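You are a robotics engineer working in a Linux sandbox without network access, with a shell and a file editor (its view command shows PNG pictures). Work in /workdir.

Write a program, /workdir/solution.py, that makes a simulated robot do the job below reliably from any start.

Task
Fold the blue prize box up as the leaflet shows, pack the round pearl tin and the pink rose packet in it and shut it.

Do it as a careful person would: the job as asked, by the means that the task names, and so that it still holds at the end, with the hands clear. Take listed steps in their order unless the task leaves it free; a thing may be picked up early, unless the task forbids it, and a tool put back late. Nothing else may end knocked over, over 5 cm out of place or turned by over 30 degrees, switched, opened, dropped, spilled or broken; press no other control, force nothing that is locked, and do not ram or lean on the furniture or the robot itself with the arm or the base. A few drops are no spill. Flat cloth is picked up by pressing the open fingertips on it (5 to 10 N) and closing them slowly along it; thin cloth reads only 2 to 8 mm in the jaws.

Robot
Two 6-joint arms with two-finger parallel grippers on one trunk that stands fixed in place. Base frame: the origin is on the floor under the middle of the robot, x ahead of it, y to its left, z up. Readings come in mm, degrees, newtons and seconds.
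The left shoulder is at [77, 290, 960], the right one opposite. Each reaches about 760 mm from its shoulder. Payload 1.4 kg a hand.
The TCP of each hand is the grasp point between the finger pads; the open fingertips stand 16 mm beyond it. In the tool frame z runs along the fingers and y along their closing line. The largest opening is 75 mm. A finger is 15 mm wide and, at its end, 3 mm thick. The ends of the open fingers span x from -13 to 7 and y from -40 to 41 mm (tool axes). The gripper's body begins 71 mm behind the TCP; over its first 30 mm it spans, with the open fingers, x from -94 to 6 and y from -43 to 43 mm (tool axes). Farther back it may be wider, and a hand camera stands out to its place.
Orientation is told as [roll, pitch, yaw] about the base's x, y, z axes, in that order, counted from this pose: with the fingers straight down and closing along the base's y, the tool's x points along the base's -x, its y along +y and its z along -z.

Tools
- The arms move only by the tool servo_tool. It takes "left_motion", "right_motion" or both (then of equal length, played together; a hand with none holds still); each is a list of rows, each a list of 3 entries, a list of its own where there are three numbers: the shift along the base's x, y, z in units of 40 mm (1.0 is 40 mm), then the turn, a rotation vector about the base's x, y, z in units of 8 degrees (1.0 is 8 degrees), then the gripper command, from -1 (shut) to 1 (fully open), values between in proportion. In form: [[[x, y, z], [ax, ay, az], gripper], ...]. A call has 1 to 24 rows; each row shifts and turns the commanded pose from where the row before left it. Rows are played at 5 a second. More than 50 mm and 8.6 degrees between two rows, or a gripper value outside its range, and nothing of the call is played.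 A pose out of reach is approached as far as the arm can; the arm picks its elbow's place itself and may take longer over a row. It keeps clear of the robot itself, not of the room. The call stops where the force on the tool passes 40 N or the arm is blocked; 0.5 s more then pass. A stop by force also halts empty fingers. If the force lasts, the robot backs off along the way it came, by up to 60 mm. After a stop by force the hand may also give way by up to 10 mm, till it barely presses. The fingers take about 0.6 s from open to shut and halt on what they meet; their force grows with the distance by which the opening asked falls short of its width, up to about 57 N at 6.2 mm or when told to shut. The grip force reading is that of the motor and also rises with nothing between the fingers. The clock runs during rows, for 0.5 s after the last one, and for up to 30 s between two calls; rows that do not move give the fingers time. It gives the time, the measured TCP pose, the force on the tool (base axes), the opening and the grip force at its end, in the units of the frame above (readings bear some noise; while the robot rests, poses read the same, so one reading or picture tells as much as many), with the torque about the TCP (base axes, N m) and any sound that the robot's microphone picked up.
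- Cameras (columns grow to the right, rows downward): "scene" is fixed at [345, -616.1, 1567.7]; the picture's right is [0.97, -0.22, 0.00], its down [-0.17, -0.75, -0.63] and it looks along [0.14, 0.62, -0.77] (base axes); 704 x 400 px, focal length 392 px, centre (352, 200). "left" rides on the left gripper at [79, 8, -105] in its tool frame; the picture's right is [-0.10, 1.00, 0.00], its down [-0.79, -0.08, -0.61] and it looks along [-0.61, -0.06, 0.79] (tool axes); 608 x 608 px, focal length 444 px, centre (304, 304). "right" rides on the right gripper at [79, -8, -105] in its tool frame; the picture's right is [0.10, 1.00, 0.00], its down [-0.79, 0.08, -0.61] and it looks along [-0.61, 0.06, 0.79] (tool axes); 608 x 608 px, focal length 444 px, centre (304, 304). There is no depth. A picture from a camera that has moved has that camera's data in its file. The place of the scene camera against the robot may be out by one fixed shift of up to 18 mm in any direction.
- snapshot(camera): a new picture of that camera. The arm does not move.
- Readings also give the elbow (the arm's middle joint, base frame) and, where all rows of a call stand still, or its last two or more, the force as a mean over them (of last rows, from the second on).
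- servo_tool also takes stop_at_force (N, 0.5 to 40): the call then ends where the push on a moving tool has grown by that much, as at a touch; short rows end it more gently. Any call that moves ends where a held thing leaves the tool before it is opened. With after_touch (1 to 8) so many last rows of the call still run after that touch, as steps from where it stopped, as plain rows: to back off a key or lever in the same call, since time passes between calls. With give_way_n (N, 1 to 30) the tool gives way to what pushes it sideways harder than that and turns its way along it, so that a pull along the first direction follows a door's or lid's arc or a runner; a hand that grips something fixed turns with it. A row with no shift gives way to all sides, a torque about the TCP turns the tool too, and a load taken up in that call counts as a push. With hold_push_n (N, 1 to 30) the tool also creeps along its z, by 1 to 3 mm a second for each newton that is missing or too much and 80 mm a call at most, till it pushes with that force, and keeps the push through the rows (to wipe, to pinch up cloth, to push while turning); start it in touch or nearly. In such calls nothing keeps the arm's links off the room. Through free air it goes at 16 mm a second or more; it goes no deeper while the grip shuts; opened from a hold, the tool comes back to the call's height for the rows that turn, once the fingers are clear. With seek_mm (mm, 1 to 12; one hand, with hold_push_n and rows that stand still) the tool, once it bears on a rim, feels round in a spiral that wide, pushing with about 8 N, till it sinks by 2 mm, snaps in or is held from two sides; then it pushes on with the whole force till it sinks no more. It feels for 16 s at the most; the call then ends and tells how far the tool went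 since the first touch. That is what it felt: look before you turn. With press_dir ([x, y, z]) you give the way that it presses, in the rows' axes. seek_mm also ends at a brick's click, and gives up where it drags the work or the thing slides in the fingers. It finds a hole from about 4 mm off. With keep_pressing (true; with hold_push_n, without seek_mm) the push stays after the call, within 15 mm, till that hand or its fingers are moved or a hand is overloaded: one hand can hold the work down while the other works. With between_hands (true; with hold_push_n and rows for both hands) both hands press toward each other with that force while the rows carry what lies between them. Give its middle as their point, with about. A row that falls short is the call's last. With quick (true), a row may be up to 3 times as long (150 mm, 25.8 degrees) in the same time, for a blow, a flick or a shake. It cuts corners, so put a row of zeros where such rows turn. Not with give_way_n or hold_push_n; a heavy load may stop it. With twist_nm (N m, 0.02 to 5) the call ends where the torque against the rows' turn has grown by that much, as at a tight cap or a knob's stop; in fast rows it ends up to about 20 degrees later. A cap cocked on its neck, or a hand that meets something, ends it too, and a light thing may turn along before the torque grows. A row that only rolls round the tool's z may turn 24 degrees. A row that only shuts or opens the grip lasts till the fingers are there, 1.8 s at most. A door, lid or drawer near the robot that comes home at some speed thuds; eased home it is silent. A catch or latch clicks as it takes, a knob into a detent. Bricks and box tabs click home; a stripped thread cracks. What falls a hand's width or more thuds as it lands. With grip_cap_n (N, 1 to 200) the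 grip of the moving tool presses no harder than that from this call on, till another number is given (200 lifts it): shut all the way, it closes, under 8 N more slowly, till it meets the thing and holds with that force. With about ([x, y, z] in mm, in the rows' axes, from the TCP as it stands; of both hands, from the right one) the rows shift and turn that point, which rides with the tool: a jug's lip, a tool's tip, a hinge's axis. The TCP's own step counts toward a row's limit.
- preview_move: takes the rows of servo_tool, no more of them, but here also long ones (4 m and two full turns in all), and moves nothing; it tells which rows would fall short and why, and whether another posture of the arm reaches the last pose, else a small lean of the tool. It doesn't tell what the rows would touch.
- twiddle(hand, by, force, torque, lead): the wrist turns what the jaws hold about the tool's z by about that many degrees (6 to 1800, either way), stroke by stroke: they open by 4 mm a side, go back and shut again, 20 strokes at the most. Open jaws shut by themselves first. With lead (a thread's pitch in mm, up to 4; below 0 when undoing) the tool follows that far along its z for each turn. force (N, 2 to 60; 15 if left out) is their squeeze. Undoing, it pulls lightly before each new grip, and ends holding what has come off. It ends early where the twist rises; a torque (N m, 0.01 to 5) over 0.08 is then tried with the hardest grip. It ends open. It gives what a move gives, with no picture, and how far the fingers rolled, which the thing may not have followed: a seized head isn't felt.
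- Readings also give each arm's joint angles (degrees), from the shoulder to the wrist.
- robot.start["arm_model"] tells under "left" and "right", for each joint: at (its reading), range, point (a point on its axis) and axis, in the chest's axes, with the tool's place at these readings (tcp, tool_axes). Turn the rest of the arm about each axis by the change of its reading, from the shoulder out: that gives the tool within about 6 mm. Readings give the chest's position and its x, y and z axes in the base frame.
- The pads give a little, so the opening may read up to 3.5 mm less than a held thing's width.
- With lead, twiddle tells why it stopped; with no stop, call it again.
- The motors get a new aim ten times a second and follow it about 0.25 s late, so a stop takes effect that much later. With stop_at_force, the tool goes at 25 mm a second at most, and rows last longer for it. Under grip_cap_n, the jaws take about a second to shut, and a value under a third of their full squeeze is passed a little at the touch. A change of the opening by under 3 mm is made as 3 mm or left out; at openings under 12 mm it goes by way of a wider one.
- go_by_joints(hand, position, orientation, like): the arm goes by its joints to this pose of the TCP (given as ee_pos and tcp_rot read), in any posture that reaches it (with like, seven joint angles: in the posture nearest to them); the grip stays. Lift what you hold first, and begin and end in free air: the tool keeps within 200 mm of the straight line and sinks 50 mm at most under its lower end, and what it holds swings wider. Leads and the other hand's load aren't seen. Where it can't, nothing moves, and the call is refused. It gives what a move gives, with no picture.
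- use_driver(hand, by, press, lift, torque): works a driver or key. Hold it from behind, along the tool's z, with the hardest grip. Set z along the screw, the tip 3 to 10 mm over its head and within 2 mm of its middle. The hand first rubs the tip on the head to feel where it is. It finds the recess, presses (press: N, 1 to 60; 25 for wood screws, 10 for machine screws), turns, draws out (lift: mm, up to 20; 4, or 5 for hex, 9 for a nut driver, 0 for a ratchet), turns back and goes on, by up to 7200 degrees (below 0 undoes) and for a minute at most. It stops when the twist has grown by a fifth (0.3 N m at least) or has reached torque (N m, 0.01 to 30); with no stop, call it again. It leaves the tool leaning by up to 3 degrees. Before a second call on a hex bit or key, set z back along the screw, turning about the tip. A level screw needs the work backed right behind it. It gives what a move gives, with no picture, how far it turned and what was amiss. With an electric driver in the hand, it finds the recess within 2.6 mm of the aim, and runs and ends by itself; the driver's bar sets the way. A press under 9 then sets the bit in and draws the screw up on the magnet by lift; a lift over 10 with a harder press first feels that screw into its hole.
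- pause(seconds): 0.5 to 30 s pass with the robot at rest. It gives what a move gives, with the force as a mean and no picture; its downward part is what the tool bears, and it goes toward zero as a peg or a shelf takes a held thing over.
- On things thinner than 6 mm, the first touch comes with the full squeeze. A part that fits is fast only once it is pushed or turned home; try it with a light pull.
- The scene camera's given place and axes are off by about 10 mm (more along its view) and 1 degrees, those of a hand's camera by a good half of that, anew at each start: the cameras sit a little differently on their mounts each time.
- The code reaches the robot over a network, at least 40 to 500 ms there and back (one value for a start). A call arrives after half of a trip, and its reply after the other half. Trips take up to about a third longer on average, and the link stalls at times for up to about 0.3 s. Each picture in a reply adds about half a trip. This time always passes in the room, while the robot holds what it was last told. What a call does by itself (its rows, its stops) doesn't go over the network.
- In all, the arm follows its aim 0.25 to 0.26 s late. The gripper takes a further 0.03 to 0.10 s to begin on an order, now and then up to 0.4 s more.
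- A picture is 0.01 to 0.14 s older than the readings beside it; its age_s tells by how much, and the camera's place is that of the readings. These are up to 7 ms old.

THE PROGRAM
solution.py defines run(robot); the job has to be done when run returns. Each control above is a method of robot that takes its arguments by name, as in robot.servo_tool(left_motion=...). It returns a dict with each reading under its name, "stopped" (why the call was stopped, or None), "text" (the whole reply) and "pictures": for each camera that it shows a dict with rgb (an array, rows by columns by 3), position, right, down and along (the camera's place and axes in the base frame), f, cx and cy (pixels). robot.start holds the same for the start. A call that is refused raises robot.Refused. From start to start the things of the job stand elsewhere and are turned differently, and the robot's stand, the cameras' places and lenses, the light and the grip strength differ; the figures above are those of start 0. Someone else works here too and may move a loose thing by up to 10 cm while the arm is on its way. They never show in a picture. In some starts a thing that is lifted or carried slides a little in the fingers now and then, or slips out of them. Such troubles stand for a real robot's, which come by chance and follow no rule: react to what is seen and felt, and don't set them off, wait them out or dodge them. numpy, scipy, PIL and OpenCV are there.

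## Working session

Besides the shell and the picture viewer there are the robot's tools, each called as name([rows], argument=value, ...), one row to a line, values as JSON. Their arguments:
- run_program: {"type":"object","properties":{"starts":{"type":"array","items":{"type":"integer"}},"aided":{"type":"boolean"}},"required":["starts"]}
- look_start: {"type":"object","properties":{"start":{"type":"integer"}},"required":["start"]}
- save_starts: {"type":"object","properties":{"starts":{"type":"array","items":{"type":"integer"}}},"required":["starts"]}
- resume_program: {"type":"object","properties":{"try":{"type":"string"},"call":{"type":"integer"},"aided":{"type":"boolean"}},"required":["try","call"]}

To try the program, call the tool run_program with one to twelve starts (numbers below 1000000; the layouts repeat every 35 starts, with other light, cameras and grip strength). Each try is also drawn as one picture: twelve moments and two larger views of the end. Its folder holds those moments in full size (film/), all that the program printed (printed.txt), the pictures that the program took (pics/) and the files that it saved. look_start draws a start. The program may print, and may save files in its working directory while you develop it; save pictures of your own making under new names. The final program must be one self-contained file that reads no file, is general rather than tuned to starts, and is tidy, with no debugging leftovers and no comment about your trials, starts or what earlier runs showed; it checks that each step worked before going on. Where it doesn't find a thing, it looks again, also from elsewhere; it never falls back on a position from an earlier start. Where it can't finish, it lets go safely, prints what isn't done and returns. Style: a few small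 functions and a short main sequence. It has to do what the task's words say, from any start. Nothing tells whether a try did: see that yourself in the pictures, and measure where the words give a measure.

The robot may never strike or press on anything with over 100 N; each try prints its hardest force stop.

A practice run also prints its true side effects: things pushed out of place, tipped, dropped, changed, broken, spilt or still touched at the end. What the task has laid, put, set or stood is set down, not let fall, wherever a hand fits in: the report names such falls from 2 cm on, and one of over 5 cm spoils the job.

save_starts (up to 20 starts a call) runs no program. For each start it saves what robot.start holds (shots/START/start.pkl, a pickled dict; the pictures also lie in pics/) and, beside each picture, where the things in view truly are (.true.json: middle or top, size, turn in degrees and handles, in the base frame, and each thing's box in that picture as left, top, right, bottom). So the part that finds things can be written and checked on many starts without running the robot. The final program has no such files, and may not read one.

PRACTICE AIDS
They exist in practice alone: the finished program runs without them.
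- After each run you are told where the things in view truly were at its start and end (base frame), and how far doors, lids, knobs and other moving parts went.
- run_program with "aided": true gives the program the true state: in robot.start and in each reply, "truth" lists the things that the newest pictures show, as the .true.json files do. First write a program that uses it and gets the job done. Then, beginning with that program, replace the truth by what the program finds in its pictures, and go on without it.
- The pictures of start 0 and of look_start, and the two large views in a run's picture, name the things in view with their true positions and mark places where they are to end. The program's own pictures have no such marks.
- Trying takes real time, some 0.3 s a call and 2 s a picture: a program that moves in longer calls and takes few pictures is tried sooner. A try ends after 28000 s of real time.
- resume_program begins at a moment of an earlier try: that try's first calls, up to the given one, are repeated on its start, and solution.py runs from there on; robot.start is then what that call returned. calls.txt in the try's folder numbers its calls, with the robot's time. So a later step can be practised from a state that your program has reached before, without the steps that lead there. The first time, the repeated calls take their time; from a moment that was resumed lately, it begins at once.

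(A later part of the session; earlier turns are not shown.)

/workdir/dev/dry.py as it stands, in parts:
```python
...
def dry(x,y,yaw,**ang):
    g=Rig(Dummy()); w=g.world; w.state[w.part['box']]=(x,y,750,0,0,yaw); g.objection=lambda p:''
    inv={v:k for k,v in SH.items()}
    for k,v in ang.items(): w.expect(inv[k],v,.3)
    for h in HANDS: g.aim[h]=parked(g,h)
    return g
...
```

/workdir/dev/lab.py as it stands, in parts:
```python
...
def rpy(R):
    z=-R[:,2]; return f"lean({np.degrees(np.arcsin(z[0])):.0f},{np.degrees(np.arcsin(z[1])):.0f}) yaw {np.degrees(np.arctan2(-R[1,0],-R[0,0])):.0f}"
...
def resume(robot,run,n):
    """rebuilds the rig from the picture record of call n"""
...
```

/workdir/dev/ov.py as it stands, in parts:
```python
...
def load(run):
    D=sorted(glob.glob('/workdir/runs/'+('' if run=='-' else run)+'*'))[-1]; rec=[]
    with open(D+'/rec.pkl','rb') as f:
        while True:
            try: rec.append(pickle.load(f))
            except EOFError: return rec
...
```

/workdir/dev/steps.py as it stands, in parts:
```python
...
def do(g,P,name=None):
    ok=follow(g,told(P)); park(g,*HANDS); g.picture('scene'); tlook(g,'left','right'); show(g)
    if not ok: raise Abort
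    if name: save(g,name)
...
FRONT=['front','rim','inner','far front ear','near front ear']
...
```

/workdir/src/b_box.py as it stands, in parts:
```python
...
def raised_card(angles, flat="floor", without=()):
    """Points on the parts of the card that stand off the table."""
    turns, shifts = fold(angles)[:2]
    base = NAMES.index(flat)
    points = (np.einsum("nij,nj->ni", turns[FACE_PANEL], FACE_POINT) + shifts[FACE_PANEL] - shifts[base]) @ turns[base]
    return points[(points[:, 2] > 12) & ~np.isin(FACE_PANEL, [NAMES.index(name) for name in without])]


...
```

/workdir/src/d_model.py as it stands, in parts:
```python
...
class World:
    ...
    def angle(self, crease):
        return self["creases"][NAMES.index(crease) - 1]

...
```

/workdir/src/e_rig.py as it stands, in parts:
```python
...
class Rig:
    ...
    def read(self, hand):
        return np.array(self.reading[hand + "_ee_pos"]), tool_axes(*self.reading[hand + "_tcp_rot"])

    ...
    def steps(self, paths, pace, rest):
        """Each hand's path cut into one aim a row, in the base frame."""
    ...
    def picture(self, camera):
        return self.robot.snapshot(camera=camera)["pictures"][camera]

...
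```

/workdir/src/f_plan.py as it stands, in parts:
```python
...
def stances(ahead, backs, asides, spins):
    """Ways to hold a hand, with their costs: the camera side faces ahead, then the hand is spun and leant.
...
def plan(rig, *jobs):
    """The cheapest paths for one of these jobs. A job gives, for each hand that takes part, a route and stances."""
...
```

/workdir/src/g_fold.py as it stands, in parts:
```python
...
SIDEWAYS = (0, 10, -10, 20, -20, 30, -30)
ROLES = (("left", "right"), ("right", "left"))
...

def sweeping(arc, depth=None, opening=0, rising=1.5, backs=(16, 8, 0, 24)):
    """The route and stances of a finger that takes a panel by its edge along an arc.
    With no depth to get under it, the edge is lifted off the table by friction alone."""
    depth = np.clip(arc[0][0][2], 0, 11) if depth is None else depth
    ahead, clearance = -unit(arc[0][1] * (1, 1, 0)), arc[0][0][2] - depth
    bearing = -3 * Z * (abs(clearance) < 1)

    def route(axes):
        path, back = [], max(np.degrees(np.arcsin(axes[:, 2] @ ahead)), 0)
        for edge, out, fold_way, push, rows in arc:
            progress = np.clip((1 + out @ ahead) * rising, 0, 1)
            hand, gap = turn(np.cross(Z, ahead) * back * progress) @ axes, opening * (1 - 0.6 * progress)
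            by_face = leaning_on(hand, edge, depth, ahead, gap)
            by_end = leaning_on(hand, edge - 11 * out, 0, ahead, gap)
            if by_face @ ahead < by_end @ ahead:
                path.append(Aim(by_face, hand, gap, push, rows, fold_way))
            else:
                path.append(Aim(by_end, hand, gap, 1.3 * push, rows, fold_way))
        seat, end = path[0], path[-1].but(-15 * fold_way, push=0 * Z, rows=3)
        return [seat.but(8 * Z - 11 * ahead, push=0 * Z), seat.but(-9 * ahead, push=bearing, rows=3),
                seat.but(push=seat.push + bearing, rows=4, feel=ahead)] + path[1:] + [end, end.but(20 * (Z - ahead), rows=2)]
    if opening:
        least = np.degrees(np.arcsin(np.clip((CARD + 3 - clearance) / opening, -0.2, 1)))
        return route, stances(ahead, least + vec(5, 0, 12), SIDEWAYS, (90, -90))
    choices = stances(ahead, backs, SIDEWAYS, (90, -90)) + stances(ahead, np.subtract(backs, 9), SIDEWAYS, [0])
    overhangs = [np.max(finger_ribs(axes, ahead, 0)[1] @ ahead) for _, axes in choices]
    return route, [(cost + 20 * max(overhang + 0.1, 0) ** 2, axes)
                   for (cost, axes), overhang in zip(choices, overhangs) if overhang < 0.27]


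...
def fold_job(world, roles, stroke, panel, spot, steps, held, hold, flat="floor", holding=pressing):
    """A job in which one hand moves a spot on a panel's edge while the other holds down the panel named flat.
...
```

```bash
cd /workdir; cat dev/core.py dev/lab.py dev/dry.py dev/t2.py dev/L dev/ov.py
```

```text
import glob,pickle
HOOK=[]
def DEBUG(*a):
    for f in HOOK: f(*a)
for _f in sorted(glob.glob('/workdir/src/[a-y]_*.py')): exec(compile(open(_f).read(),_f,'exec'))
np.set_printoptions(suppress=True,linewidth=200)
def overlay(w,cam,pic,gain=1.3):
    im=cv2.convertScaleAbs(pic['rgb'],alpha=gain); v=w.box_view(cam,pic)
    T,S=fold(w['creases'])[:2]; P=np.einsum('nij,nj->ni',T[EDGE_PANEL],EDGE_POINT)+S[EDGE_PANEL]; u=v.pixels(P[1::6]); u=u[v.holds(u)].astype(int); im[u[:,1],u[:,0]]=(255,255,0)
    for p in card_outline(pic)[0].astype(int): im[p[1],p[0]]=(0,255,0)
    u=expected_outline(v,w['creases'])[1]; u=u[v.holds(u)].astype(int); im[u[:,1],u[:,0]]=(255,0,0)
    return im if cam=='scene' else im[::-1,::-1].copy()
from core import *
import copy
LOG=open('log.txt','w')
def log(*a): print(*[np.round(x,1) if isinstance(x,(np.ndarray,float)) else x for x in a],file=LOG,flush=True)
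TN={'front':'front wall','rim':'wall top','inner':'inner wall','back':'back wall','lid':'lid','flap':'lid flap'}
SH={n:''.join(w[0] for w in n.split()).upper() if ' ' in n else n for n in NAMES}
class Spy:
    """wraps the robot: counts calls, keeps truth and pictures"""
    def __init__(s,robot): s.r=robot; s.start=robot.start; s.Refused=robot.Refused; s.n=0; s.T={}; s.rec=[]; s.note(robot.start); s.rig=None
    def note(s,r):
        for t in r.get('truth',[]): s.T[t['name']]=t
        s.seen={t['name'] for t in r.get('truth',[])}
    def __getattr__(s,name):
        def call(**k):
            r=getattr(s.r,name)(**k); s.n+=1; s.note(r)
            if name=='snapshot':
                with open('rec.pkl','ab') as f: pickle.dump(dict(cam=k['camera'],n=s.n,pic=r['pictures'][k['camera']],truth=dict(s.T),seen=s.seen,world=copy.deepcopy(s.rig.world.__dict__),rig={k:v for k,v in s.rig.__dict__.items() if k not in('robot','reading','world')},reading={k:v for k,v in s.rig.reading.items() if k not in('pictures','truth')}),f)
            elif name=='preview_move':
                if 'fall short' in r['text']: log('   ?',r['text'].replace(' hand would fall short','').replace('the arm would meet ','').split('; short')[0][:90])
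            else:
                extra=[l.replace('out of reach, approached as far as the arm can','OOR') for l in r['text'].split('\n') if not any(l.startswith(x) for x in('stops so far','time_s','left_','right_','chest','left joints','right joints'))]
                if extra: log('   !',s.n,extra)
            return r
        return call
def true_angles(T,seen=None):
    mir=abs(T['blue prize box']['yaw'])<90; out={}
    for n in NAMES[1:]:
        t=TN.get(n) or n.replace('far','right' if mir else 'left').replace('near ','left ' if mir else 'right ').replace('wing','lid wing')
        t='blue prize box '+t
        if t in (seen if seen is not None else T): out[n]=T[t]['now']
    return out
def true_box(T):
    b=T['blue prize box']; mir=abs(b['yaw'])<90
    return vec(b['centre'][0],-b['centre'][1],-b['yaw']) if mir else vec(b['centre'][0],b['centre'][1],b['yaw']%360-180)
LAST={}
def show(rig,hand=None,tag=''):
    spy=rig.robot
    while not isinstance(spy,Spy): spy=spy.robot
    a=[spy.n,tag]
    for h in ([hand] if isinstance(hand,str) else hand or []):
        st=rig.state(h); a+=[h[0]+'(%.0f,%.0f,%.0f)'%tuple(st.tip)]+(['o',st.opening] if abs(st.opening-rig.aim[h].opening)>2 else [])
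    if 'blue prize box' in spy.T:
        b=spy.T['blue prize box']; now={SH[k]:v for k,v in true_angles(spy.T).items()}; now.update(zip(('x','y','yaw'),true_box(spy.T)),tilt=b['tilt'])
            if abs(v-(LAST.get(k,0) if hand else 0))>1.6: a.append(f'{k}={v:.0f}'); LAST[k]=v
    log(*a)
def sync(rig):
    """box pose and creases from truth"""
    spy=rig.robot; rig.world.state[rig.world.part['box'][[0,1,5]]]=true_box(spy.T)+rig.bias
    for k,v in true_angles(spy.T).items(): rig.world.expect(k,v,.3)
def save(rig,name):
    pickle.dump(dict(world=rig.world.__dict__,T=rig.robot.T,**{k:v for k,v in rig.__dict__.items() if k not in('robot','reading','world')}),open(name+'.pkl','wb')); log('SAVED',name,'call',rig.robot.n)
def begin(robot,path=None,n=0):
    spy=Spy(robot)
    if path:
        d=pickle.load(open(path,'rb')); rig=Rig.__new__(Rig); rig.world=World.__new__(World); rig.world.__dict__=d.pop('world'); spy.T={**d.pop('T'),**spy.T}; rig.__dict__.update(d); rig.robot=spy; rig.reading=robot.start; spy.rig=rig; spy.n=n; rig.__dict__.setdefault('obstacles',np.zeros((1,3)))
        for a in rig.aim.values(): a.rows=1; a.way=None
        return rig
    rig=Rig(spy); spy.rig=rig; w=rig.world; t=true_box(spy.T); w.state[w.part['box']]=(t[0],t[1],750,0,0,t[2])
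    views={'left':[((-20,170,150),(-10,5,-40)),((30,110,110),(-25,10,10)),((-60,150,80),(0,-5,-80)),((-60,110,90),(-10,10,0))],
           'right':[((-20,-170,150),(10,5,40)),((30,-120,110),(25,10,-10)),((-60,-150,80),(0,-5,80)),((-60,-130,90),(10,10,0))]}
    for k in range(4):
        P={}
        for h in HANDS:
            a=Aim(views[h][k][0],tool_axes(*views[h][k][1]),75).placed(*w.box())
            while reach_margin(h,a.tip-a.axes@TIP,a.axes)<8: a.tip+=5*unit((arm_root(h)-a.tip)*(1,1,0))
            P[h]=[rig.in_box(a)]
        rig.move(P,rest=2)
        for h in HANDS:
            pic=rig.picture(h)
            if k<2: w.see_fingers(h,pic,75)
            s=w.see_box(h,pic)
            if s<.7: log('share',h,k,s)
    rig.bias=w['box'][[0,1,5]]-t; log('bias',rig.bias)
    save(rig,'cal'); return rig
class Abort(Exception): pass
def lean(tilt,toward,yaw):
    """hand whose body leans by tilt toward the compass direction (deg, box frame)"""
    d=vec(np.cos(np.radians(toward)),np.sin(np.radians(toward)),0)
    return turn(np.cross(Z,d)*tilt)@tool_axes(0,0,yaw)
def G(rig,hand,*path,tag='',**k):
    ok=rig.go(hand,*path,**k); show(rig,hand,tag)
    if not ok and not rig.reading['stopped']: raise Abort()
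    return ok
def guarded(f):
    def run(robot):
        try: f(robot)
        except (Abort,Failed) as e: log('ABORT',e)
    return run
def rpy(R):
    z=-R[:,2]; return f"lean({np.degrees(np.arcsin(z[0])):.0f},{np.degrees(np.arcsin(z[1])):.0f}) yaw {np.degrees(np.arctan2(-R[1,0],-R[0,0])):.0f}"
def told(paths): log('plan',*[h[0]+' '+rpy(p[0].axes) for h,p in paths.items()]); return paths
def tlook(g,*cams,shift=2,yaw=.7):
    for c in cams:
        pic=g.picture(c)
        for k,v in true_angles(g.robot.T).items(): g.world.expect(k,v,.3)
        if c==cams[0]: g.world.box_may_have_moved(shift,yaw)
        s=g.world.see_box(c,pic)
        if s<.7: log('share',c,s)
    log('look',g.robot.n,g.world['box'][[0,1,5]]-true_box(g.robot.T))
def told(paths): log('plan',*[h[0]+' '+rpy(p[5].axes) for h,p in paths.items()]); return paths
def stepwise(g,paths,hand,every=2,first=6,**k):
    """plays a plan in pieces, logging after each"""
    n=len(paths[hand]); cuts=[0]+list(range(first,n,every))+[n]
    for a,b in zip(cuts,cuts[1:]):
        ok=g.move({h:p[a:b] for h,p in paths.items()},**k); show(g,hand,str(b-4))
        if not ok: raise Abort()
HOOK.append(show)
def records(run):
    D=sorted(glob.glob('/workdir/runs/'+('' if run=='-' else run)+'*'))[-1]
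    with open(D+'/rec.pkl','rb') as f:
        while True:
            try: yield pickle.load(f)
            except EOFError: return
def resume(robot,run,n):
    """rebuilds the rig from the picture record of call n"""
    r=[r for r in records(run) if r['n']==n][0]; spy=Spy(robot); rig=Rig.__new__(Rig); rig.world=World.__new__(World); rig.world.__dict__=r['world']
    spy.T={**r['truth'],**spy.T}; rig.robot=spy; rig.reading=r['reading']; spy.rig=rig; spy.n=n
    rig.command,rig.aim,rig.lead,rig.obstacles={},{},{},np.zeros((1,3)); rig.__dict__.update(r.get('rig',{}))
    for a in rig.aim.values(): a.feel=None
    if not rig.aim:
        for h in HANDS: rig.settle(h,75)
    return rig
from steps import *
import lab,time
lab.LOG=__import__('sys').stdout
START=pickle.load(open('/workdir/shots/15/start.pkl','rb'))
class Dummy: start=START
def dry(x,y,yaw,**ang):
    g=Rig(Dummy()); w=g.world; w.state[w.part['box']]=(x,y,750,0,0,yaw); g.objection=lambda p:''
    inv={v:k for k,v in SH.items()}
    for k,v in ang.items(): w.expect(inv[k],v,.3)
    for h in HANDS: g.aim[h]=parked(g,h)
    return g
def diag(rig,*jobs):
    out=[]
    for job in jobs:
        L=[options(rig,h,*job[h]) for h in job]; s=' '.join(f'{h[0]}:{len(l)}' for h,l in zip(job,L))
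        if len(L)==2 and all(L):
            C=sorted(product(*L),key=lambda c:c[0][0]+c[1][0])[:2500]; G=np.array([gap_between(c[0][2][::3],c[1][2][::3]) for c in C]); s+=f' maxgap {G.max():.0f}'
            for c,gp in zip(C,G):
                if gp>45: s+=f' cost {c[0][0]+c[1][0]:.1f} '+' | '.join(rpy(o[1][0].axes).replace('lean','').replace(' yaw ','') for o in c); break
        elif all(L): s+=' '+rpy(L[0][0][1][0].axes)
        out.append(s)
    return ' || '.join(out)
def why(rig,hand,route,choices,card,top=2):
    box=rig.world.box(); tree=cKDTree(np.r_[card@box[1].T+box[0],rig.obstacles]); R=[]
    for c,axes in choices:
        path=route(axes); aims=[a.placed(*box) for a in path+[above(path[0])]]; aims+=by_joints(hand,aims[-1],parked(rig,hand),9)[:5]; M={}
        def put(k,v,i): M[k]=min(M.get(k,(99,0)),(round(v),i))
        for i,a in enumerate(aims):
            q=aim_angles(hand,a); p=q+give_per_newton(hand,q)@a.push; b=arm_balls(hand,q,a.opening)
            for j in range(6): put(f'q{j+1}',min(min(q[j],p[j])-JOINT_MIN[j],JOINT_MAX[j]-max(q[j],p[j])),i)
            put('body',body_gap(hand,b),i); put('card',2*np.min(tree.query(b[:,:3])[0]-b[:,3]),i); put('table',np.min((b[:,2]-b[:,3])[b[:,3]>11])-760,i)
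            if a.push.any(): put('cbody',body_gap(hand,arm_balls(hand,p,a.opening))+2,i); put('lead',(MOST_LEAD-np.linalg.norm(joint_lines(hand,p)[2][0]+a.axes@TIP-a.tip))/2,i)
        R.append((sorted((v,k) for k,v in M.items())[:3],rpy(axes)))
    for r in sorted(R,reverse=True)[:top]: print('   ',hand,r[1],' '.join(f'{k}={v[0]}@{v[1]}' for v,k in r[0]))
def explain(rig,*jobs):
    for job in jobs:
        for h in job:
            if len(options(rig,h,*job[h]))<3: why(rig,h,*job[h])
    return diag(rig,*jobs)
from dry import *
import steps; steps.plan=explain
for x,y in((350,90),(395,90),(420,40)):
    g=dry(x,y,0,FS=89,NS=91,FFE=90,NFE=90,FBE=85,NBE=85,front=90,rim=81,inner=98,FW=95,NW=95); print(x,y,steps.back_tilt(g),'\n',steps.flap(g))
#!/bin/bash
cd /workdir; cat $(ls -d runs/* | tail -1)/log.txt | sed 's/unseen.*//; s/\.0,/,/g; s/  */ /g' | sed 's/err \[[^]]*\]//' | cut -c1-260
# usage: ov.py run|- cols scale mode(raw|ov|fit) n1 n2 ...
import sys
from core import *
def load(run):
    D=sorted(glob.glob('/workdir/runs/'+('' if run=='-' else run)+'*'))[-1]; rec=[]
    with open(D+'/rec.pkl','rb') as f:
        while True:
            try: rec.append(pickle.load(f))
            except EOFError: return rec
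def world(r): w=World.__new__(World); w.__dict__=pickle.loads(pickle.dumps(r['world'])); return w
def montage(ims,cols,sc,out='/workdir/pics/a.png'):
    ims=[cv2.resize(i,None,fx=sc,fy=sc,interpolation=cv2.INTER_AREA if sc<1 else cv2.INTER_CUBIC) for i in ims]; H=max(i.shape[0] for i in ims);W=max(i.shape[1] for i in ims)
    M=np.zeros((H*((len(ims)+cols-1)//cols),W*min(cols,len(ims)),3),'u1')
    for k,i in enumerate(ims): M[k//cols*H:k//cols*H+i.shape[0],k%cols*W:k%cols*W+i.shape[1]]=i
    cv2.imwrite(out,M[...,::-1])
if __name__=='__main__':
    rec=load(sys.argv[1]); ns=[int(a) for a in sys.argv[5:]]; ims=[]
    for r in rec:
        if ns and r['n'] not in ns: continue
        w=world(r)
        if sys.argv[4]=='fit': print(r['n'],w.see_box(r['cam'],r['pic']),w['creases'].round())
        im=overlay(w,r['cam'],r['pic']) if sys.argv[4]!='raw' else cv2.convertScaleAbs(r['pic']['rgb'] if r['cam']=='scene' else r['pic']['rgb'][::-1,::-1],alpha=1.4)
        cv2.putText(im,f"{r['n']} {r['cam']}",(3,22),0,.8,(255,255,0),2); ims.append(im)
    montage(ims,int(sys.argv[2]),float(sys.argv[3]))
```

```bash
cd /workdir; ls runs/047_start15 runs/047_start15/film; bash dev/L | tail -30; cd dev; python3 ov.py 047 3 0.8 raw 272 273 274; python3 - <<'E'
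import pickle
from ov import load
r=load('047')[-1]
for k,v in r['truth'].items(): print({a:b for a,b in v.items() if a not in('box',)})
E
```

```text
runs/047_start15:
calls.txt
film
film.png
log.txt
pics
printed.txt
rec.pkl
solution.py

runs/047_start15/film:
00_361s.png
01_385s.png
02_410s.png
03_410s.png
04_433s.png
05_456s.png
06_473s.png
07_497s.png
08_528s.png
09_528s.png
10_537s.png
11_538s.png
233 7 x(1.8,-0.4,0.4) m(0,-1,-2) r(-101,-229,33) NW=73
234 8 x(1.8,-0.5,0.3) m(-6,-1,-2) r(-83,-229,35) NW=98
235 9 x(1.4,-0.6,0.2) m(-2,-1,-1) r(-74,-229,32) NW=115
236 10 x(1.2,-0.7,0.0) m(-3,-1,-1) r(-65,-229,28) NW=134
237 11 x(1,-0.8,-0.1) m(-4,-1,-2) r(-57,-229,21) NW=151
239 12 x(0.6,-0.9,-0.2) m(-6,-1,1) r(-55,-229,18) NW=157
240 16 x(0.2,-1,-0.2) m(4,-3,0) r(-92,-227,85) NW=92
look 244 [-7.9 4.6 1. ]
244 front=90 rim=81 inner=98 FS=89 FFE=90 FBE=83 FW=95 NS=91 NFE=83 NBE=84 NW=92 x=404 y=90 yaw=-2
plan l lean(-0,27) yaw -90
249 12 x(0,0,0.0) m(-4,-1,-1) l(-88,-9,86) back=15
look 253 [-8.5 4.5 0.5]
253 front=90 rim=81 inner=98 back=15 FS=89 FFE=90 FBE=83 FW=95 NS=90 NFE=83 NBE=84 NW=92 x=405 y=89 yaw=-2
plan r lean(-0,-34) yaw -0 l lean(-0,20) yaw 28
256 3 x(0,0,0.0) m(9,-4,4) r(-9,-311,0)
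257 4 x(0,0,0.0) m(7,-1,3) r(-7,-310,1) back=13 lid=2 flap=3 tilt=9
258 5 x(0.6,-0.1,0.2) m(7,-14,-2) r(-7,-297,6) lid=0 flap=52 y=87 tilt=13
259 6 x(1.1,-1.2,0.1) m(8,-11,5) r(-8,-295,8) flap=56
260 7 x(1.7,-2.1,0.5) m(7,-4,10) r(-7,-295,9) flap=59
261 8 x(2.3,-2.4,1.3) m(3,1,13) r(-3,-292,17) flap=69
262 8 x(2.5,-2.3,2.3) m(-1,2,7) r(1,-293,22) flap=72
263 9 x(2.4,-2.2,2.9) m(-7,5,3) r(7,-287,29) flap=85
264 9 x(1.8,-1.8,3.1) m(-9,0,-1) r(9,-283,32) flap=94
265 10 x(1.1,-1.7,3.0) m(-10,-0,-3) r(10,-272,33) flap=110
266 11 x(0.3,-1.7,2.8) m(-10,-1,-4) r(10,-263,29) flap=126
267 12 x(-0.4,-1.8,2.5) m(-7,-1,-2) r(7,-255,20) flap=144
269 13 x(-1,-1.9,2.3) m(-3,-0,-0) r(3,-253,11) flap=161
270 17 x(-1.2,-1.9,2.3) m(3,-2,2) r(-3,-275,83) flap=91 y=90 tilt=0
look 274 [-8.9 3.6 0.5]
274 front=90 rim=81 inner=98 back=14 flap=91 FS=89 FFE=90 FBE=83 FW=95 NS=90 NFE=83 NBE=84 NW=92 x=405 y=90 yaw=-2
{'name': 'blue prize box', 'centre': [405.0, 90.0, 751.0], 'size': [183.0, 163.0, 3.0], 'yaw': 178.0, 'tilt': 0, 'foot_top_z': [750.0, 753.0]}
{'name': 'round pearl tin', 'centre': [360.0, 229.0, 760.0], 'size': [50.0, 50.0, 20.0], 'yaw': 10.0, 'tilt': 0, 'foot_top_z': [750.0, 769.0]}
{'name': 'blue prize box inside', 'top': [404.0, 88.0, 753.0], 'size': [156.0, 126.0], 'yaw': 178.0}
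{'name': 'pink rose packet', 'centre': [588.0, -475.0, 760.0], 'size': [90.0, 45.0, 20.0], 'yaw': -86.0, 'tilt': 0, 'foot_top_z': [750.0, 770.0]}
{'name': 'blue prize box right back ear', 'centre': [337.0, 11.0, 776.0], 'handles': [[357.0, 8.0, 771.0]], 'moves': 'turns', 'axis': [0.0, 0.0, 1.0], 'pivot': [310.0, 15.0, 776.0], 'now': 83.7, 'shut_open': [90.0, 0.0]}
{'name': 'blue prize box right front ear', 'centre': [317.0, 67.0, 779.0], 'handles': [[340.0, 70.0, 778.0]], 'moves': 'turns', 'axis': [0.13, 0.01, -0.99], 'pivot': [288.0, 62.0, 776.0], 'now': 83.4, 'shut_open': [90.0, 0.0]}
{'name': 'blue prize box right lid wing', 'centre': [311.0, -109.0, 797.0], 'handles': [[311.0, -117.0, 813.0]], 'moves': 'turns', 'axis': [0.03, 0.98, -0.21], 'pivot': [310.0, -110.0, 779.0], 'now': 92.1, 'shut_open': [90.0, 0.0]}
{'name': 'blue prize box right side', 'centre': [313.0, 93.0, 776.0], 'moves': 'turns', 'axis': [0.04, 1.0, 0.0], 'pivot': [313.0, 93.0, 751.0], 'now': 89.8, 'shut_open': [90.0, 0.0]}
{'name': 'blue prize box back wall', 'centre': [401.0, -15.0, 757.0], 'moves': 'turns', 'axis': [-1.0, 0.04, 0.0], 'pivot': [402.0, 8.0, 751.0], 'now': 13.5, 'shut_open': [90.0, 0.0]}
{'name': 'blue prize box lid', 'centre': [397.0, -113.0, 779.0], 'moves': 'turns', 'axis': [-1.0, 0.04, 0.0], 'pivot': [400.0, -38.0, 763.0], 'now': -1.3, 'shut_open': [90.0, 0.0]}
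{'name': 'blue prize box wall top', 'centre': [407.0, 168.0, 800.0], 'moves': 'turns', 'axis': [1.0, -0.04, 0.0], 'pivot': [407.0, 172.0, 800.0], 'now': 81.3, 'shut_open': [90.0, 0.0]}
{'name': 'blue prize box inner wall', 'centre': [407.0, 165.0, 777.0], 'handles': [[407.0, 164.0, 761.0]], 'moves': 'turns', 'axis': [1.0, -0.04, 0.0], 'pivot': [407.0, 165.0, 801.0], 'now': 97.8, 'shut_open': [90.0, 0.0]}
{'name': 'blue prize box front wall', 'centre': [407.0, 172.0, 776.0], 'moves': 'turns', 'axis': [1.0, -0.04, 0.0], 'pivot': [407.0, 172.0, 752.0], 'now': 89.5, 'shut_open': [90.0, 0.0]}
{'name': 'blue prize box lid flap', 'centre': [395.0, -183.0, 814.0], 'handles': [[395.0, -180.0, 826.0]], 'moves': 'turns', 'axis': [-1.0, 0.04, 0.0], 'pivot': [395.0, -188.0, 795.0], 'now': 91.1, 'shut_open': [90.0, 0.0]}
{'name': 'blue prize box left back ear', 'centre': [467.0, 6.0, 776.0], 'handles': [[446.0, 5.0, 767.0]], 'moves': 'turns', 'axis': [-0.02, 0.0, -1.0], 'pivot': [494.0, 9.0, 776.0], 'now': 83.4, 'shut_open': [90.0, 0.0]}
{'name': 'blue prize box left lid wing', 'centre': [483.0, -115.0, 797.0], 'handles': [[481.0, -123.0, 813.0]], 'moves': 'turns', 'axis': [-0.03, -0.98, 0.21], 'pivot': [484.0, -116.0, 779.0], 'now': 94.7, 'shut_open': [90.0, 0.0]}
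{'name': 'blue prize box left front ear', 'centre': [470.0, 166.0, 776.0], 'handles': [[447.0, 167.0, 767.0]], 'moves': 'turns', 'axis': [0.02, 0.0, 1.0], 'pivot': [499.0, 165.0, 776.0], 'now': 89.6, 'shut_open': [90.0, 0.0]}
{'name': 'blue prize box left side', 'centre': [497.0, 87.0, 776.0], 'moves': 'turns', 'axis': [-0.04, -1.0, 0.0], 'pivot': [496.0, 87.0, 751.0], 'now': 88.8, 'shut_open': [90.0, 0.0]}
{'name': 'box leaflet', 'centre': [748.0, -184.0, 883.0], 'size': [420.0, 193.0, 265.0], 'yaw': -99.0, 'tilt': 0, 'foot_top_z': [750.0, 1015.0]}
```

View /workdir/pics/a.png

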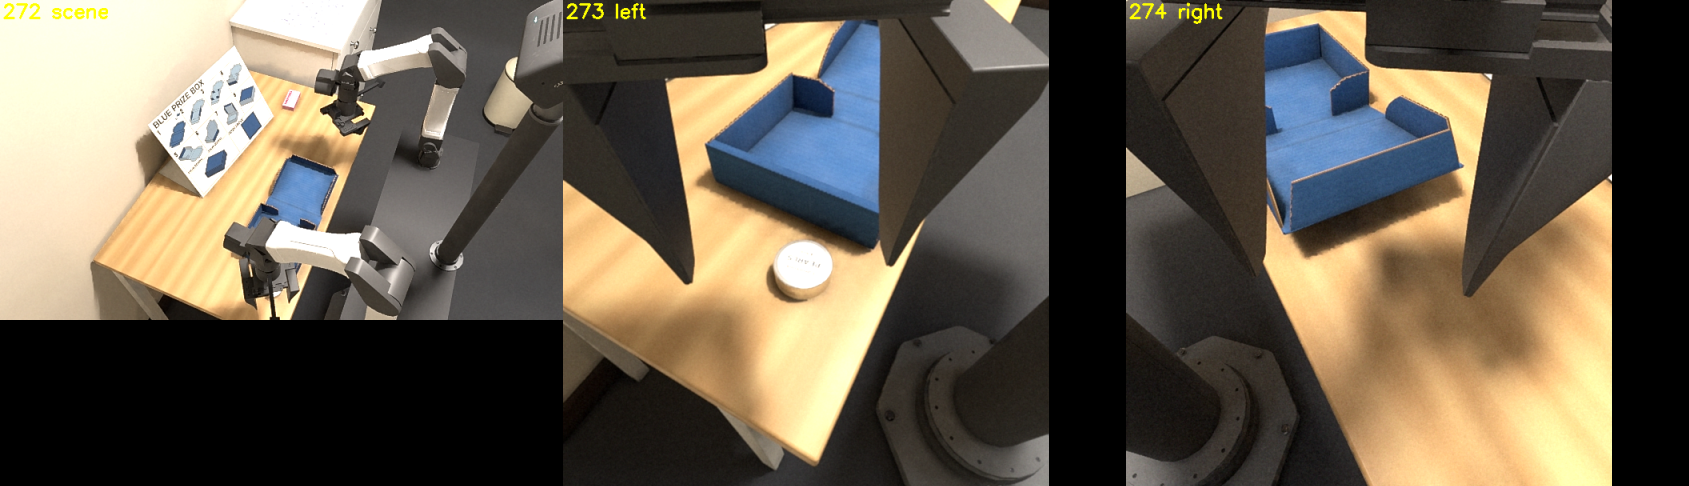

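```bash
cd /workdir; ls -la pics | head -50; ls runs
```

```text
total 20240
drwxr-xr-x 2 agent agent    4096 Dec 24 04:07 .
drwxr-xr-x 8 agent agent    4096 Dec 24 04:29 ..
-rw-r--r-- 1 agent agent  962539 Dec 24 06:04 a.png
-rw-r--r-- 1 agent agent 3040687 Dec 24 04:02 b.png
-rw-r--r-- 1 agent agent 4741706 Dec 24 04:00 m0.png
-rw-r--r-- 1 agent agent 4746778 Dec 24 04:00 m1.png
-rw-r--r-- 1 agent agent 4311935 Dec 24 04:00 m2.png
-rw-r--r-- 1 agent agent 1896502 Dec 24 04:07 rect.png
-rw-r--r-- 1 agent agent 1004195 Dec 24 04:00 z.png
003_start0
004_start33
005_start33
006_start5
007_start10
008_start15
009_start15
010_start15
011_start15
012_start15
013_start15
014_start15
015_start15
016_start15
017_start15
018_start15
019_start15
020_start15
021_start15
022_start15
023_start15
024_start15
025_start15
026_start15
027_start15
028_start15
029_start15
030_start15
031_start15
032_start15
033_start15
034_start15
035_start15
036_start15
037_start15
038_start15
039_start15
040_start15
041_start15
042_start15
043_start15
044_start15
045_start15
046_start15
047_start15
```

View /workdir/pics/z.png

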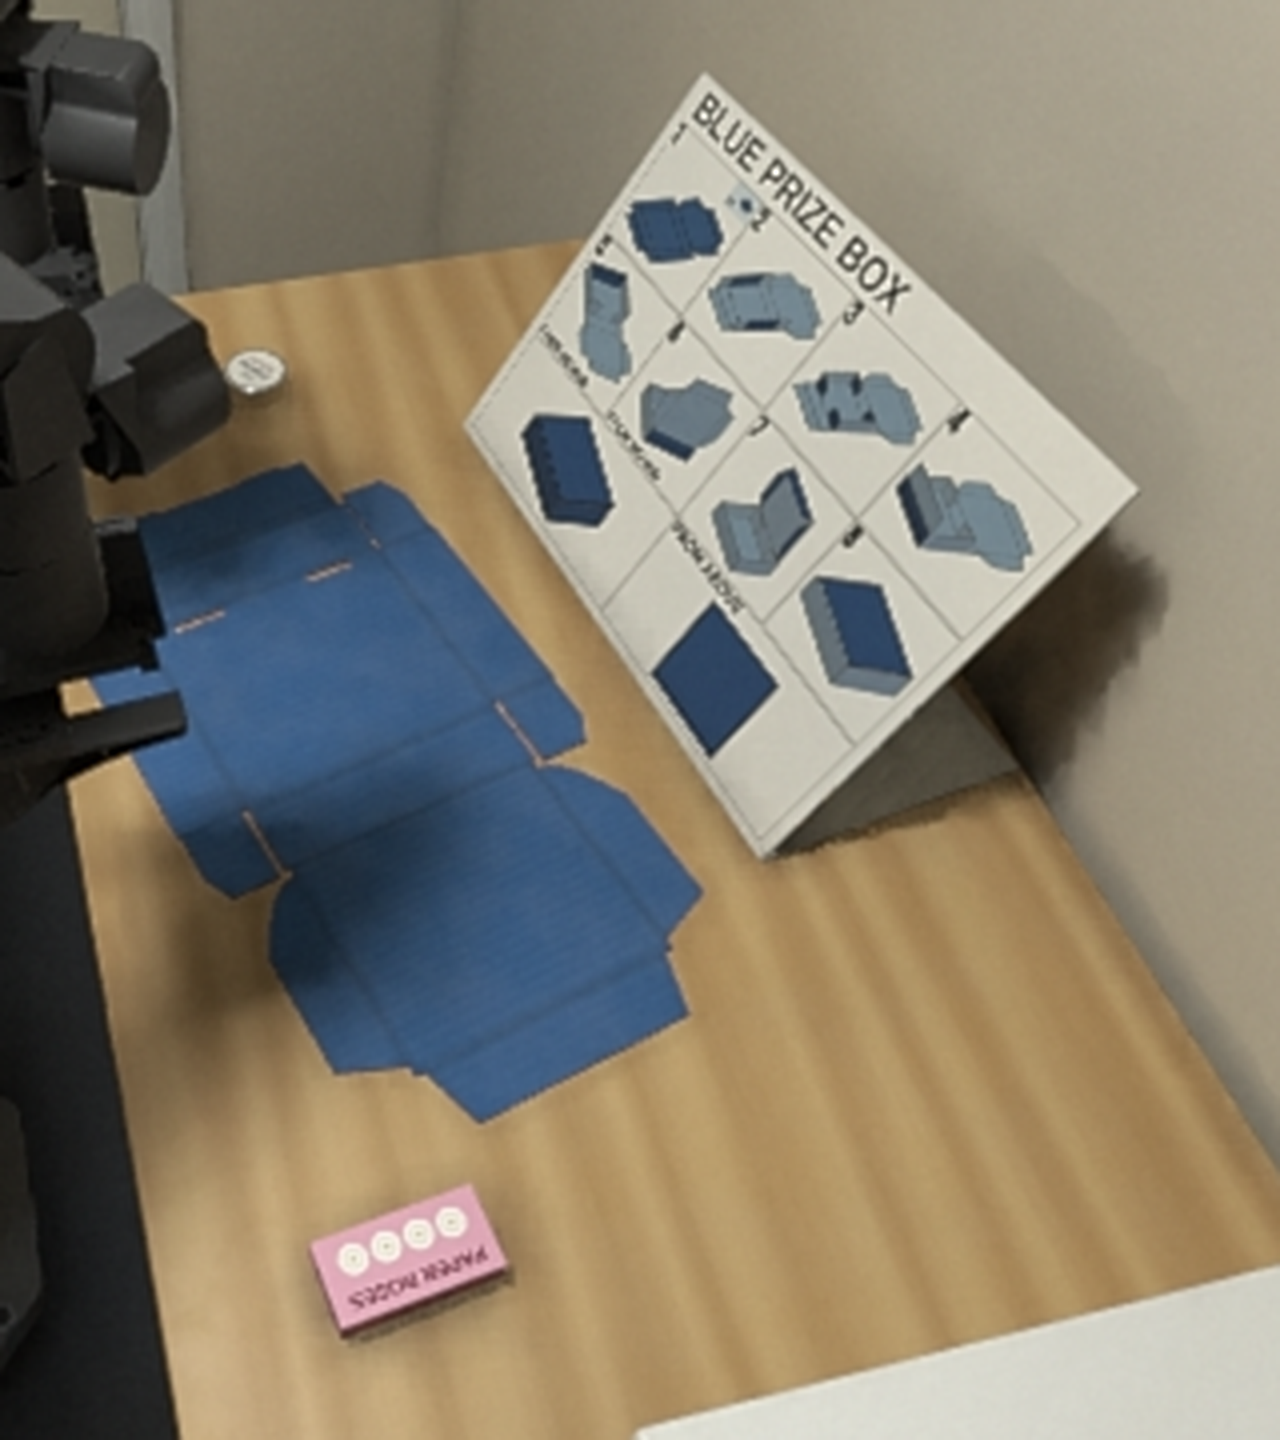

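```bash
cd /workdir; python3 - <<'E'
import re
s=open('src/g_fold.py').read()
s=s.replace("def sweeping(arc, depth=None, opening=0, rising=1.5, backs=(16, 8, 0, 24)):","def sweeping(arc, depth=None, opening=0, rising=1.5, backs=(16, 8, 0, 24), inset=11):")
s=s.replace("edge - 11 * out","edge - inset * out")
open('src/g_fold.py','w').write(s)
E
cat >> dev/steps.py <<'E'
def lid(g):
    w=g.world; b0,l0=w.angle('back'),w.angle('lid')
    S=[(b0,l0,0,0,3)]+[(b,l,1.2,1,4) for b,l in((25,4),(45,8),(65,10),(85,12)) if b>b0+5]+[(90,l,1.4,N,4) for l,N in((25,.3),(40,.3),(55,.3),(65,.2))]+[(90,71,2,0,4),(90,76,3,0,4),(90,80,3,0,4),(90,80,2,0,4),(90,85,3,0,4),(90,90,4,0,4),(90,90,9,0,15)]
    st=[({'back':b,'lid':l},T,N,r) for b,l,T,N,r in S]
    job=fold_job(w,ROLES[1],partial(sweeping,depth=22,rising=.5,backs=(35,28,42),inset=22),'lid',(0,-282.7),st,(0,0),5)
    def route(axes):
        on=Aim((0,71,52),axes,0,(0,-1,-5)); off=Aim((0,100,62),axes)
        return [on.but(6*Z,push=0*Z)]+[on]*(len(st)-3)+[off]
    job['left']=(route,stances(-Y,(30,36),SIDEWAYS,[0]),raised_card(w['creases'],without=FRONT))
    return plan(g,job)
E
cat > dev/t2.py <<'E'
from dry import *
import steps; steps.plan=explain
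for x,y in((350,90),(400,90),(420,40),(400,0)):
    g=dry(x,y,0,FS=89,NS=91,FFE=90,NFE=90,FBE=85,NBE=85,front=90,rim=81,inner=98,FW=95,NW=95,flap=91,back=13); print(x,y,steps.lid(g))
E
cd dev; python3 t2.py
cat > ../solution.py <<'E'
import sys; sys.path.insert(0,'/workdir/dev')
from steps import *
@guarded
def run(robot):
    g=resume(robot,'047',274); w=g.world
    HOOK.append(lambda g,h,t: int(t.split()[0])>11 and g.picture('left'))
    do(g,lid(g))
E
```

```text
350 90 r:6 l:14 maxgap 9
400 90 r:3 l:12 maxgap 8
420 40 r:6 l:9 maxgap 0
400 0 r:9 l:8 maxgap 15
```

```bash
cd /workdir; python3 - <<'E'
s=open('dev/steps.py').read()
s=s.replace("depth=22,rising=.5,backs=(35,28,42),inset=22","depth=22,rising=.25,backs=(35,28,42),inset=55")
s=s.replace("on=Aim((0,71,52),axes,0,(0,-1,-5))","on=Aim((-25,66,47),axes,0,(0,-1,-5))").replace("stances(-Y,(30,36),SIDEWAYS,[0])","stances(-Y,(40,46),SIDEWAYS,[90,-90])").replace("'lid',(0,-282.7)","'lid',(10,-282.7)")
open('dev/steps.py','w').write(s)
E
cd dev; python3 t2.py; python3 - <<'E'
from dry import *
import steps; steps.plan=lambda g,j:j
g=dry(400,90,0,FS=89,NS=91,FFE=90,NFE=90,FBE=85,NBE=85,front=90,rim=81,inner=98,FW=95,NW=95,flap=91,back=13)
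j=steps.lid(g); r,ch,c=j['right']
for a in r(ch[0][1]): print(a.tip.round(),rpy(a.axes),a.push.round(1))
E
```

```text
350 90 r:14 l:11 maxgap 59 cost 0.8 (-0,-35)-0 | (-0,40)0
400 90 r:11 l:12 maxgap 58 cost 1.2 (-10,-34)-6 | (-0,40)0
420 40 r:12 l:12 maxgap 58 cost 1.0 (-0,-35)-0 | (-0,40)0
400 0 r:15 l:12 maxgap 59 cost 0.8 (-0,-35)-0 | (-0,40)0
[  10. -283.   33.] lean(-0,-35) yaw -0 [0. 0. 0.]
[  10. -281.   25.] lean(-0,-35) yaw -0 [-0. -0. -0.]
[  10. -272.   25.] lean(-0,-35) yaw -0 [0. 0. 0.]
[  10. -254.   74.] lean(-0,-34) yaw -0 [0.  1.5 0.6]
[  10. -204.  136.] lean(-0,-32) yaw -0 [ 0.   1.6 -0.1]
[  10. -139.  171.] lean(-0,-29) yaw -0 [ 0.   1.4 -0.7]
[ 10. -77. 148.] lean(-0,-25) yaw -0 [ 0.   1.4 -1.5]
[ 10. -43. 140.] lean(-0,-23) yaw -0 [ 0.   1.5 -1.1]
[ 10. -22. 126.] lean(-0,-21) yaw -0 [ 0.   1.1 -1.5]
[ 10.  -4. 107.] lean(-0,-19) yaw -0 [ 0.   0.7 -1.7]
[10.  5. 93.] lean(-0,-18) yaw -0 [ 0.   0.5 -1.8]
[10.  9. 83.] lean(-0,-18) yaw -0 [ 0.   0.8 -2.5]
[10. 11. 75.] lean(-0,-18) yaw -0 [ 0.   0.9 -3.8]
[10. 13. 68.] lean(-0,-18) yaw -0 [ 0.   0.7 -3.8]
[10. 13. 68.] lean(-0,-18) yaw -0 [ 0.   0.5 -2.6]
[10. 14. 60.] lean(-0,-18) yaw -0 [ 0.   0.3 -3.9]
[10. 14. 51.] lean(-0,-17) yaw -0 [ 0.   0.  -5.2]
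[10. 14. 51.] lean(-0,-17) yaw -0 [  0.    0.  -11.7]
[10. 14. 66.] lean(-0,-17) yaw -0 [0. 0. 0.]
[10. -6. 86.] lean(-0,-17) yaw -0 [0. 0. 0.]
```

resume_program(try="047_start15", call=274, aided=true)

```text
start 15: the program ran to its end; ended at 576 s after 27 calls; force stops 0; side effects: pearl tin on the floor; picture: runs/048_start15/film.png
truly, at the start (base frame, mm): blue prize box middle [461.0, -76.0, 751.0], turned -175.0 degrees; round pearl tin middle [360.0, 229.0, 760.0], turned 10.0 degrees; blue prize box inside top [461.0, -78.0, 753.0], turned -175.0 degrees; pink rose packet middle [588.0, -475.0, 760.0], turned -86.0 degrees; blue prize box right back ear middle [355.0, -191.0, 751.0], turned to 0.0 degrees (shut 90.0, open 0.0); blue prize box right front ear middle [337.0, 21.0, 751.0], turned to -0.0 degrees (shut 90.0, open 0.0); blue prize box right lid wing middle [375.0, -294.0, 751.0], turned to 0.0 degrees (shut 90.0, open 0.0); blue prize box right side middle [346.0, -86.0, 751.0], turned to 0.0 degrees (shut 90.0, open 0.0); blue prize box back wall middle [470.0, -181.0, 751.0], turned to -0.0 degrees (shut 90.0, open 0.0); blue prize box lid middle [479.0, -281.0, 751.0], turned to 0.0 degrees (shut 90.0, open 0.0); blue prize box wall top middle [449.0, 57.0, 751.0], turned to -0.0 degrees (shut 90.0, open 0.0); blue prize box inner wall middle [447.0, 84.0, 751.0], turned to 0.0 degrees (shut 90.0, open 0.0); blue prize box front wall middle [452.0, 30.0, 751.0], turned to -0.0 degrees (shut 90.0, open 0.0); blue prize box lid flap middle [488.0, -377.0, 751.0], turned to 0.0 degrees (shut 90.0, open 0.0); blue prize box left back ear middle [585.0, -170.0, 751.0], turned to 0.0 degrees (shut 90.0, open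 0.0); blue prize box left lid wing middle [585.0, -275.0, 751.0], turned to 0.0 degrees (shut 90.0, open 0.0)
truly, at the end (base frame, mm): blue prize box middle [382.0, 403.0, 751.0], turned -177.0 degrees; blue prize box inside top [382.0, 401.0, 753.0], turned -177.0 degrees; pink rose packet middle [588.0, -475.0, 760.0], turned -86.0 degrees; blue prize box right back ear middle [322.0, 317.0, 776.0], turned to 82.9 degrees (shut 90.0, open 0.0); blue prize box right lid wing middle [307.0, 206.0, 815.0], turned to 92.0 degrees (shut 90.0, open 0.0); blue prize box right side middle [291.0, 397.0, 776.0], turned to 89.3 degrees (shut 90.0, open 0.0); blue prize box back wall middle [388.0, 298.0, 757.0], turned to 13.7 degrees (shut 90.0, open 0.0); blue prize box lid middle [394.0, 206.0, 797.0], turned to 12.7 degrees (shut 90.0, open 0.0); blue prize box left back ear middle [452.0, 325.0, 776.0], turned to 82.5 degrees (shut 90.0, open 0.0); blue prize box lid flap middle [398.0, 147.0, 849.0], turned to 91.1 degrees (shut 90.0, open 0.0); blue prize box left lid wing middle [479.0, 217.0, 815.0], turned to 94.6 degrees (shut 90.0, open 0.0); blue prize box left side middle [474.0, 408.0, 776.0], turned to 88.8 degrees (shut 90.0, open 0.0)
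truly, parts that move: blue prize box right back ear turns from 90 (shut) to 0 (open) degrees: 0 at the start, 0 to 86 on the way, 82.9 at the end; blue prize box right front ear turns from 90 (shut) to 0 (open) degrees: -0 at the start, -0 to -0 on the way, -0 at the end; blue prize box right lid wing turns from 90 (shut) to 0 (open) degrees: 0 at the start, -0.1 to 157.3 on the way, 92 at the end; blue prize box right side turns from 90 (shut) to 0 (open) degrees: 0 at the start, 0 to 91.2 on the way, 89.3 at the end; blue prize box back wall turns from 90 (shut) to 0 (open) degrees: -0 at the start, -0.2 to 40.2 on the way, 13.7 at the end; blue prize box lid turns from 90 (shut) to 0 (open) degrees: 0 at the start, -2.6 to 36.8 on the way, 12.7 at the end; blue prize box wall top turns from 90 (shut) to 0 (open) degrees: -0 at the start, -0 to 81.3 on the way, 81.3 at the end; blue prize box inner wall turns from 90 (shut) to 0 (open) degrees: 0 at the start, 0 to 97.8 on the way, 97.7 at the end
```

```bash
cd /workdir; bash dev/L; cd dev; python3 ov.py - 5 0.55 raw
```

```text
plan r lean(-0,-42) yaw -0 l lean(-0,40) yaw 0
276 3 x(0,0,0.0) m(6,-2,4) r(4,-268,19) front=90 rim=81 inner=98 back=14 lid=-3 flap=91 FS=89 FFE=90 FBE=83 FW=95 NS=90 NFE=83 NBE=84 NW=92 x=405 y=96 yaw=-2
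277 4 x(0,0,0.0) m(3,-8,-1) r(7,-241,75) lid=1 y=110 tilt=2
278 5 x(0.3,-0.6,-0.1) m(3,-5,1) r(7,-195,135) back=21 y=139 tilt=12
279 6 x(0.5,-1,-0.0) m(1,-1,6) r(9,-134,165) back=23 x=403 y=184 tilt=16
280 7 x(0.6,-1.1,0.5) m(1,1,8) r(9,-77,140) back=26 lid=4 x=400 y=251 yaw=1 tilt=9
 ! 281 ['heard: thud, thud, thud']
281 8 x(0.6,-1,1.1) m(-2,0,2) r(12,-42,138) back=32 lid=9 x=397 y=275 yaw=3 tilt=3
282 9 x(0.4,-1,1.3) m(-3,7,4) r(13,-27,123) lid=11 x=392 y=295 tilt=0
283 10 x(0.2,-0.4,1.6) m(-9,18,2) r(19,-20,105) back=23 lid=14 x=381 y=313 yaw=8
284 10 x(-0.5,1,1.7) m(-9,14,-1) r(19,-17,109) lid=17
285 10 x(-1.2,2.1,1.7) m(-5,9,-2) r(15,-11,110) back=19 lid=22 y=317
286 11 x(-1.6,2.8,1.5) m(1,8,-3) r(9,-2,96) back=13 lid=33 y=332 yaw=6 tilt=7
287 11 x(-1.5,3.4,1.3) m(2,6,0) r(8,1,92) lid=37 y=334 tilt=11
288 12 x(-1.4,3.9,1.3) m(-1,7,2) r(11,3,81) lid=35 x=377 y=341 tilt=13
290 13 x(-1.5,4,1.4) m(3,7,12) r(7,6,63) lid=27 y=356
292 14 x(-1.2,4,2.4) m(3,0,13) r(7,14,55) lid=23 x=373 y=367
294 15 x(-1,4,3.5) m(9,-32,-8) r(1,46,76) lid=14 x=382 y=398 yaw=4 tilt=0
share left 0.0
share right 0.0
look 301 [ 13.9 -309.6 -4.6]
301 front=90 rim=81 inner=98 back=14 lid=13 flap=91 FS=89 FFE=90 FBE=82 FW=95 NS=89 NFE=83 NBE=83 NW=92 x=382 y=403 yaw=3
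ABORT 
```

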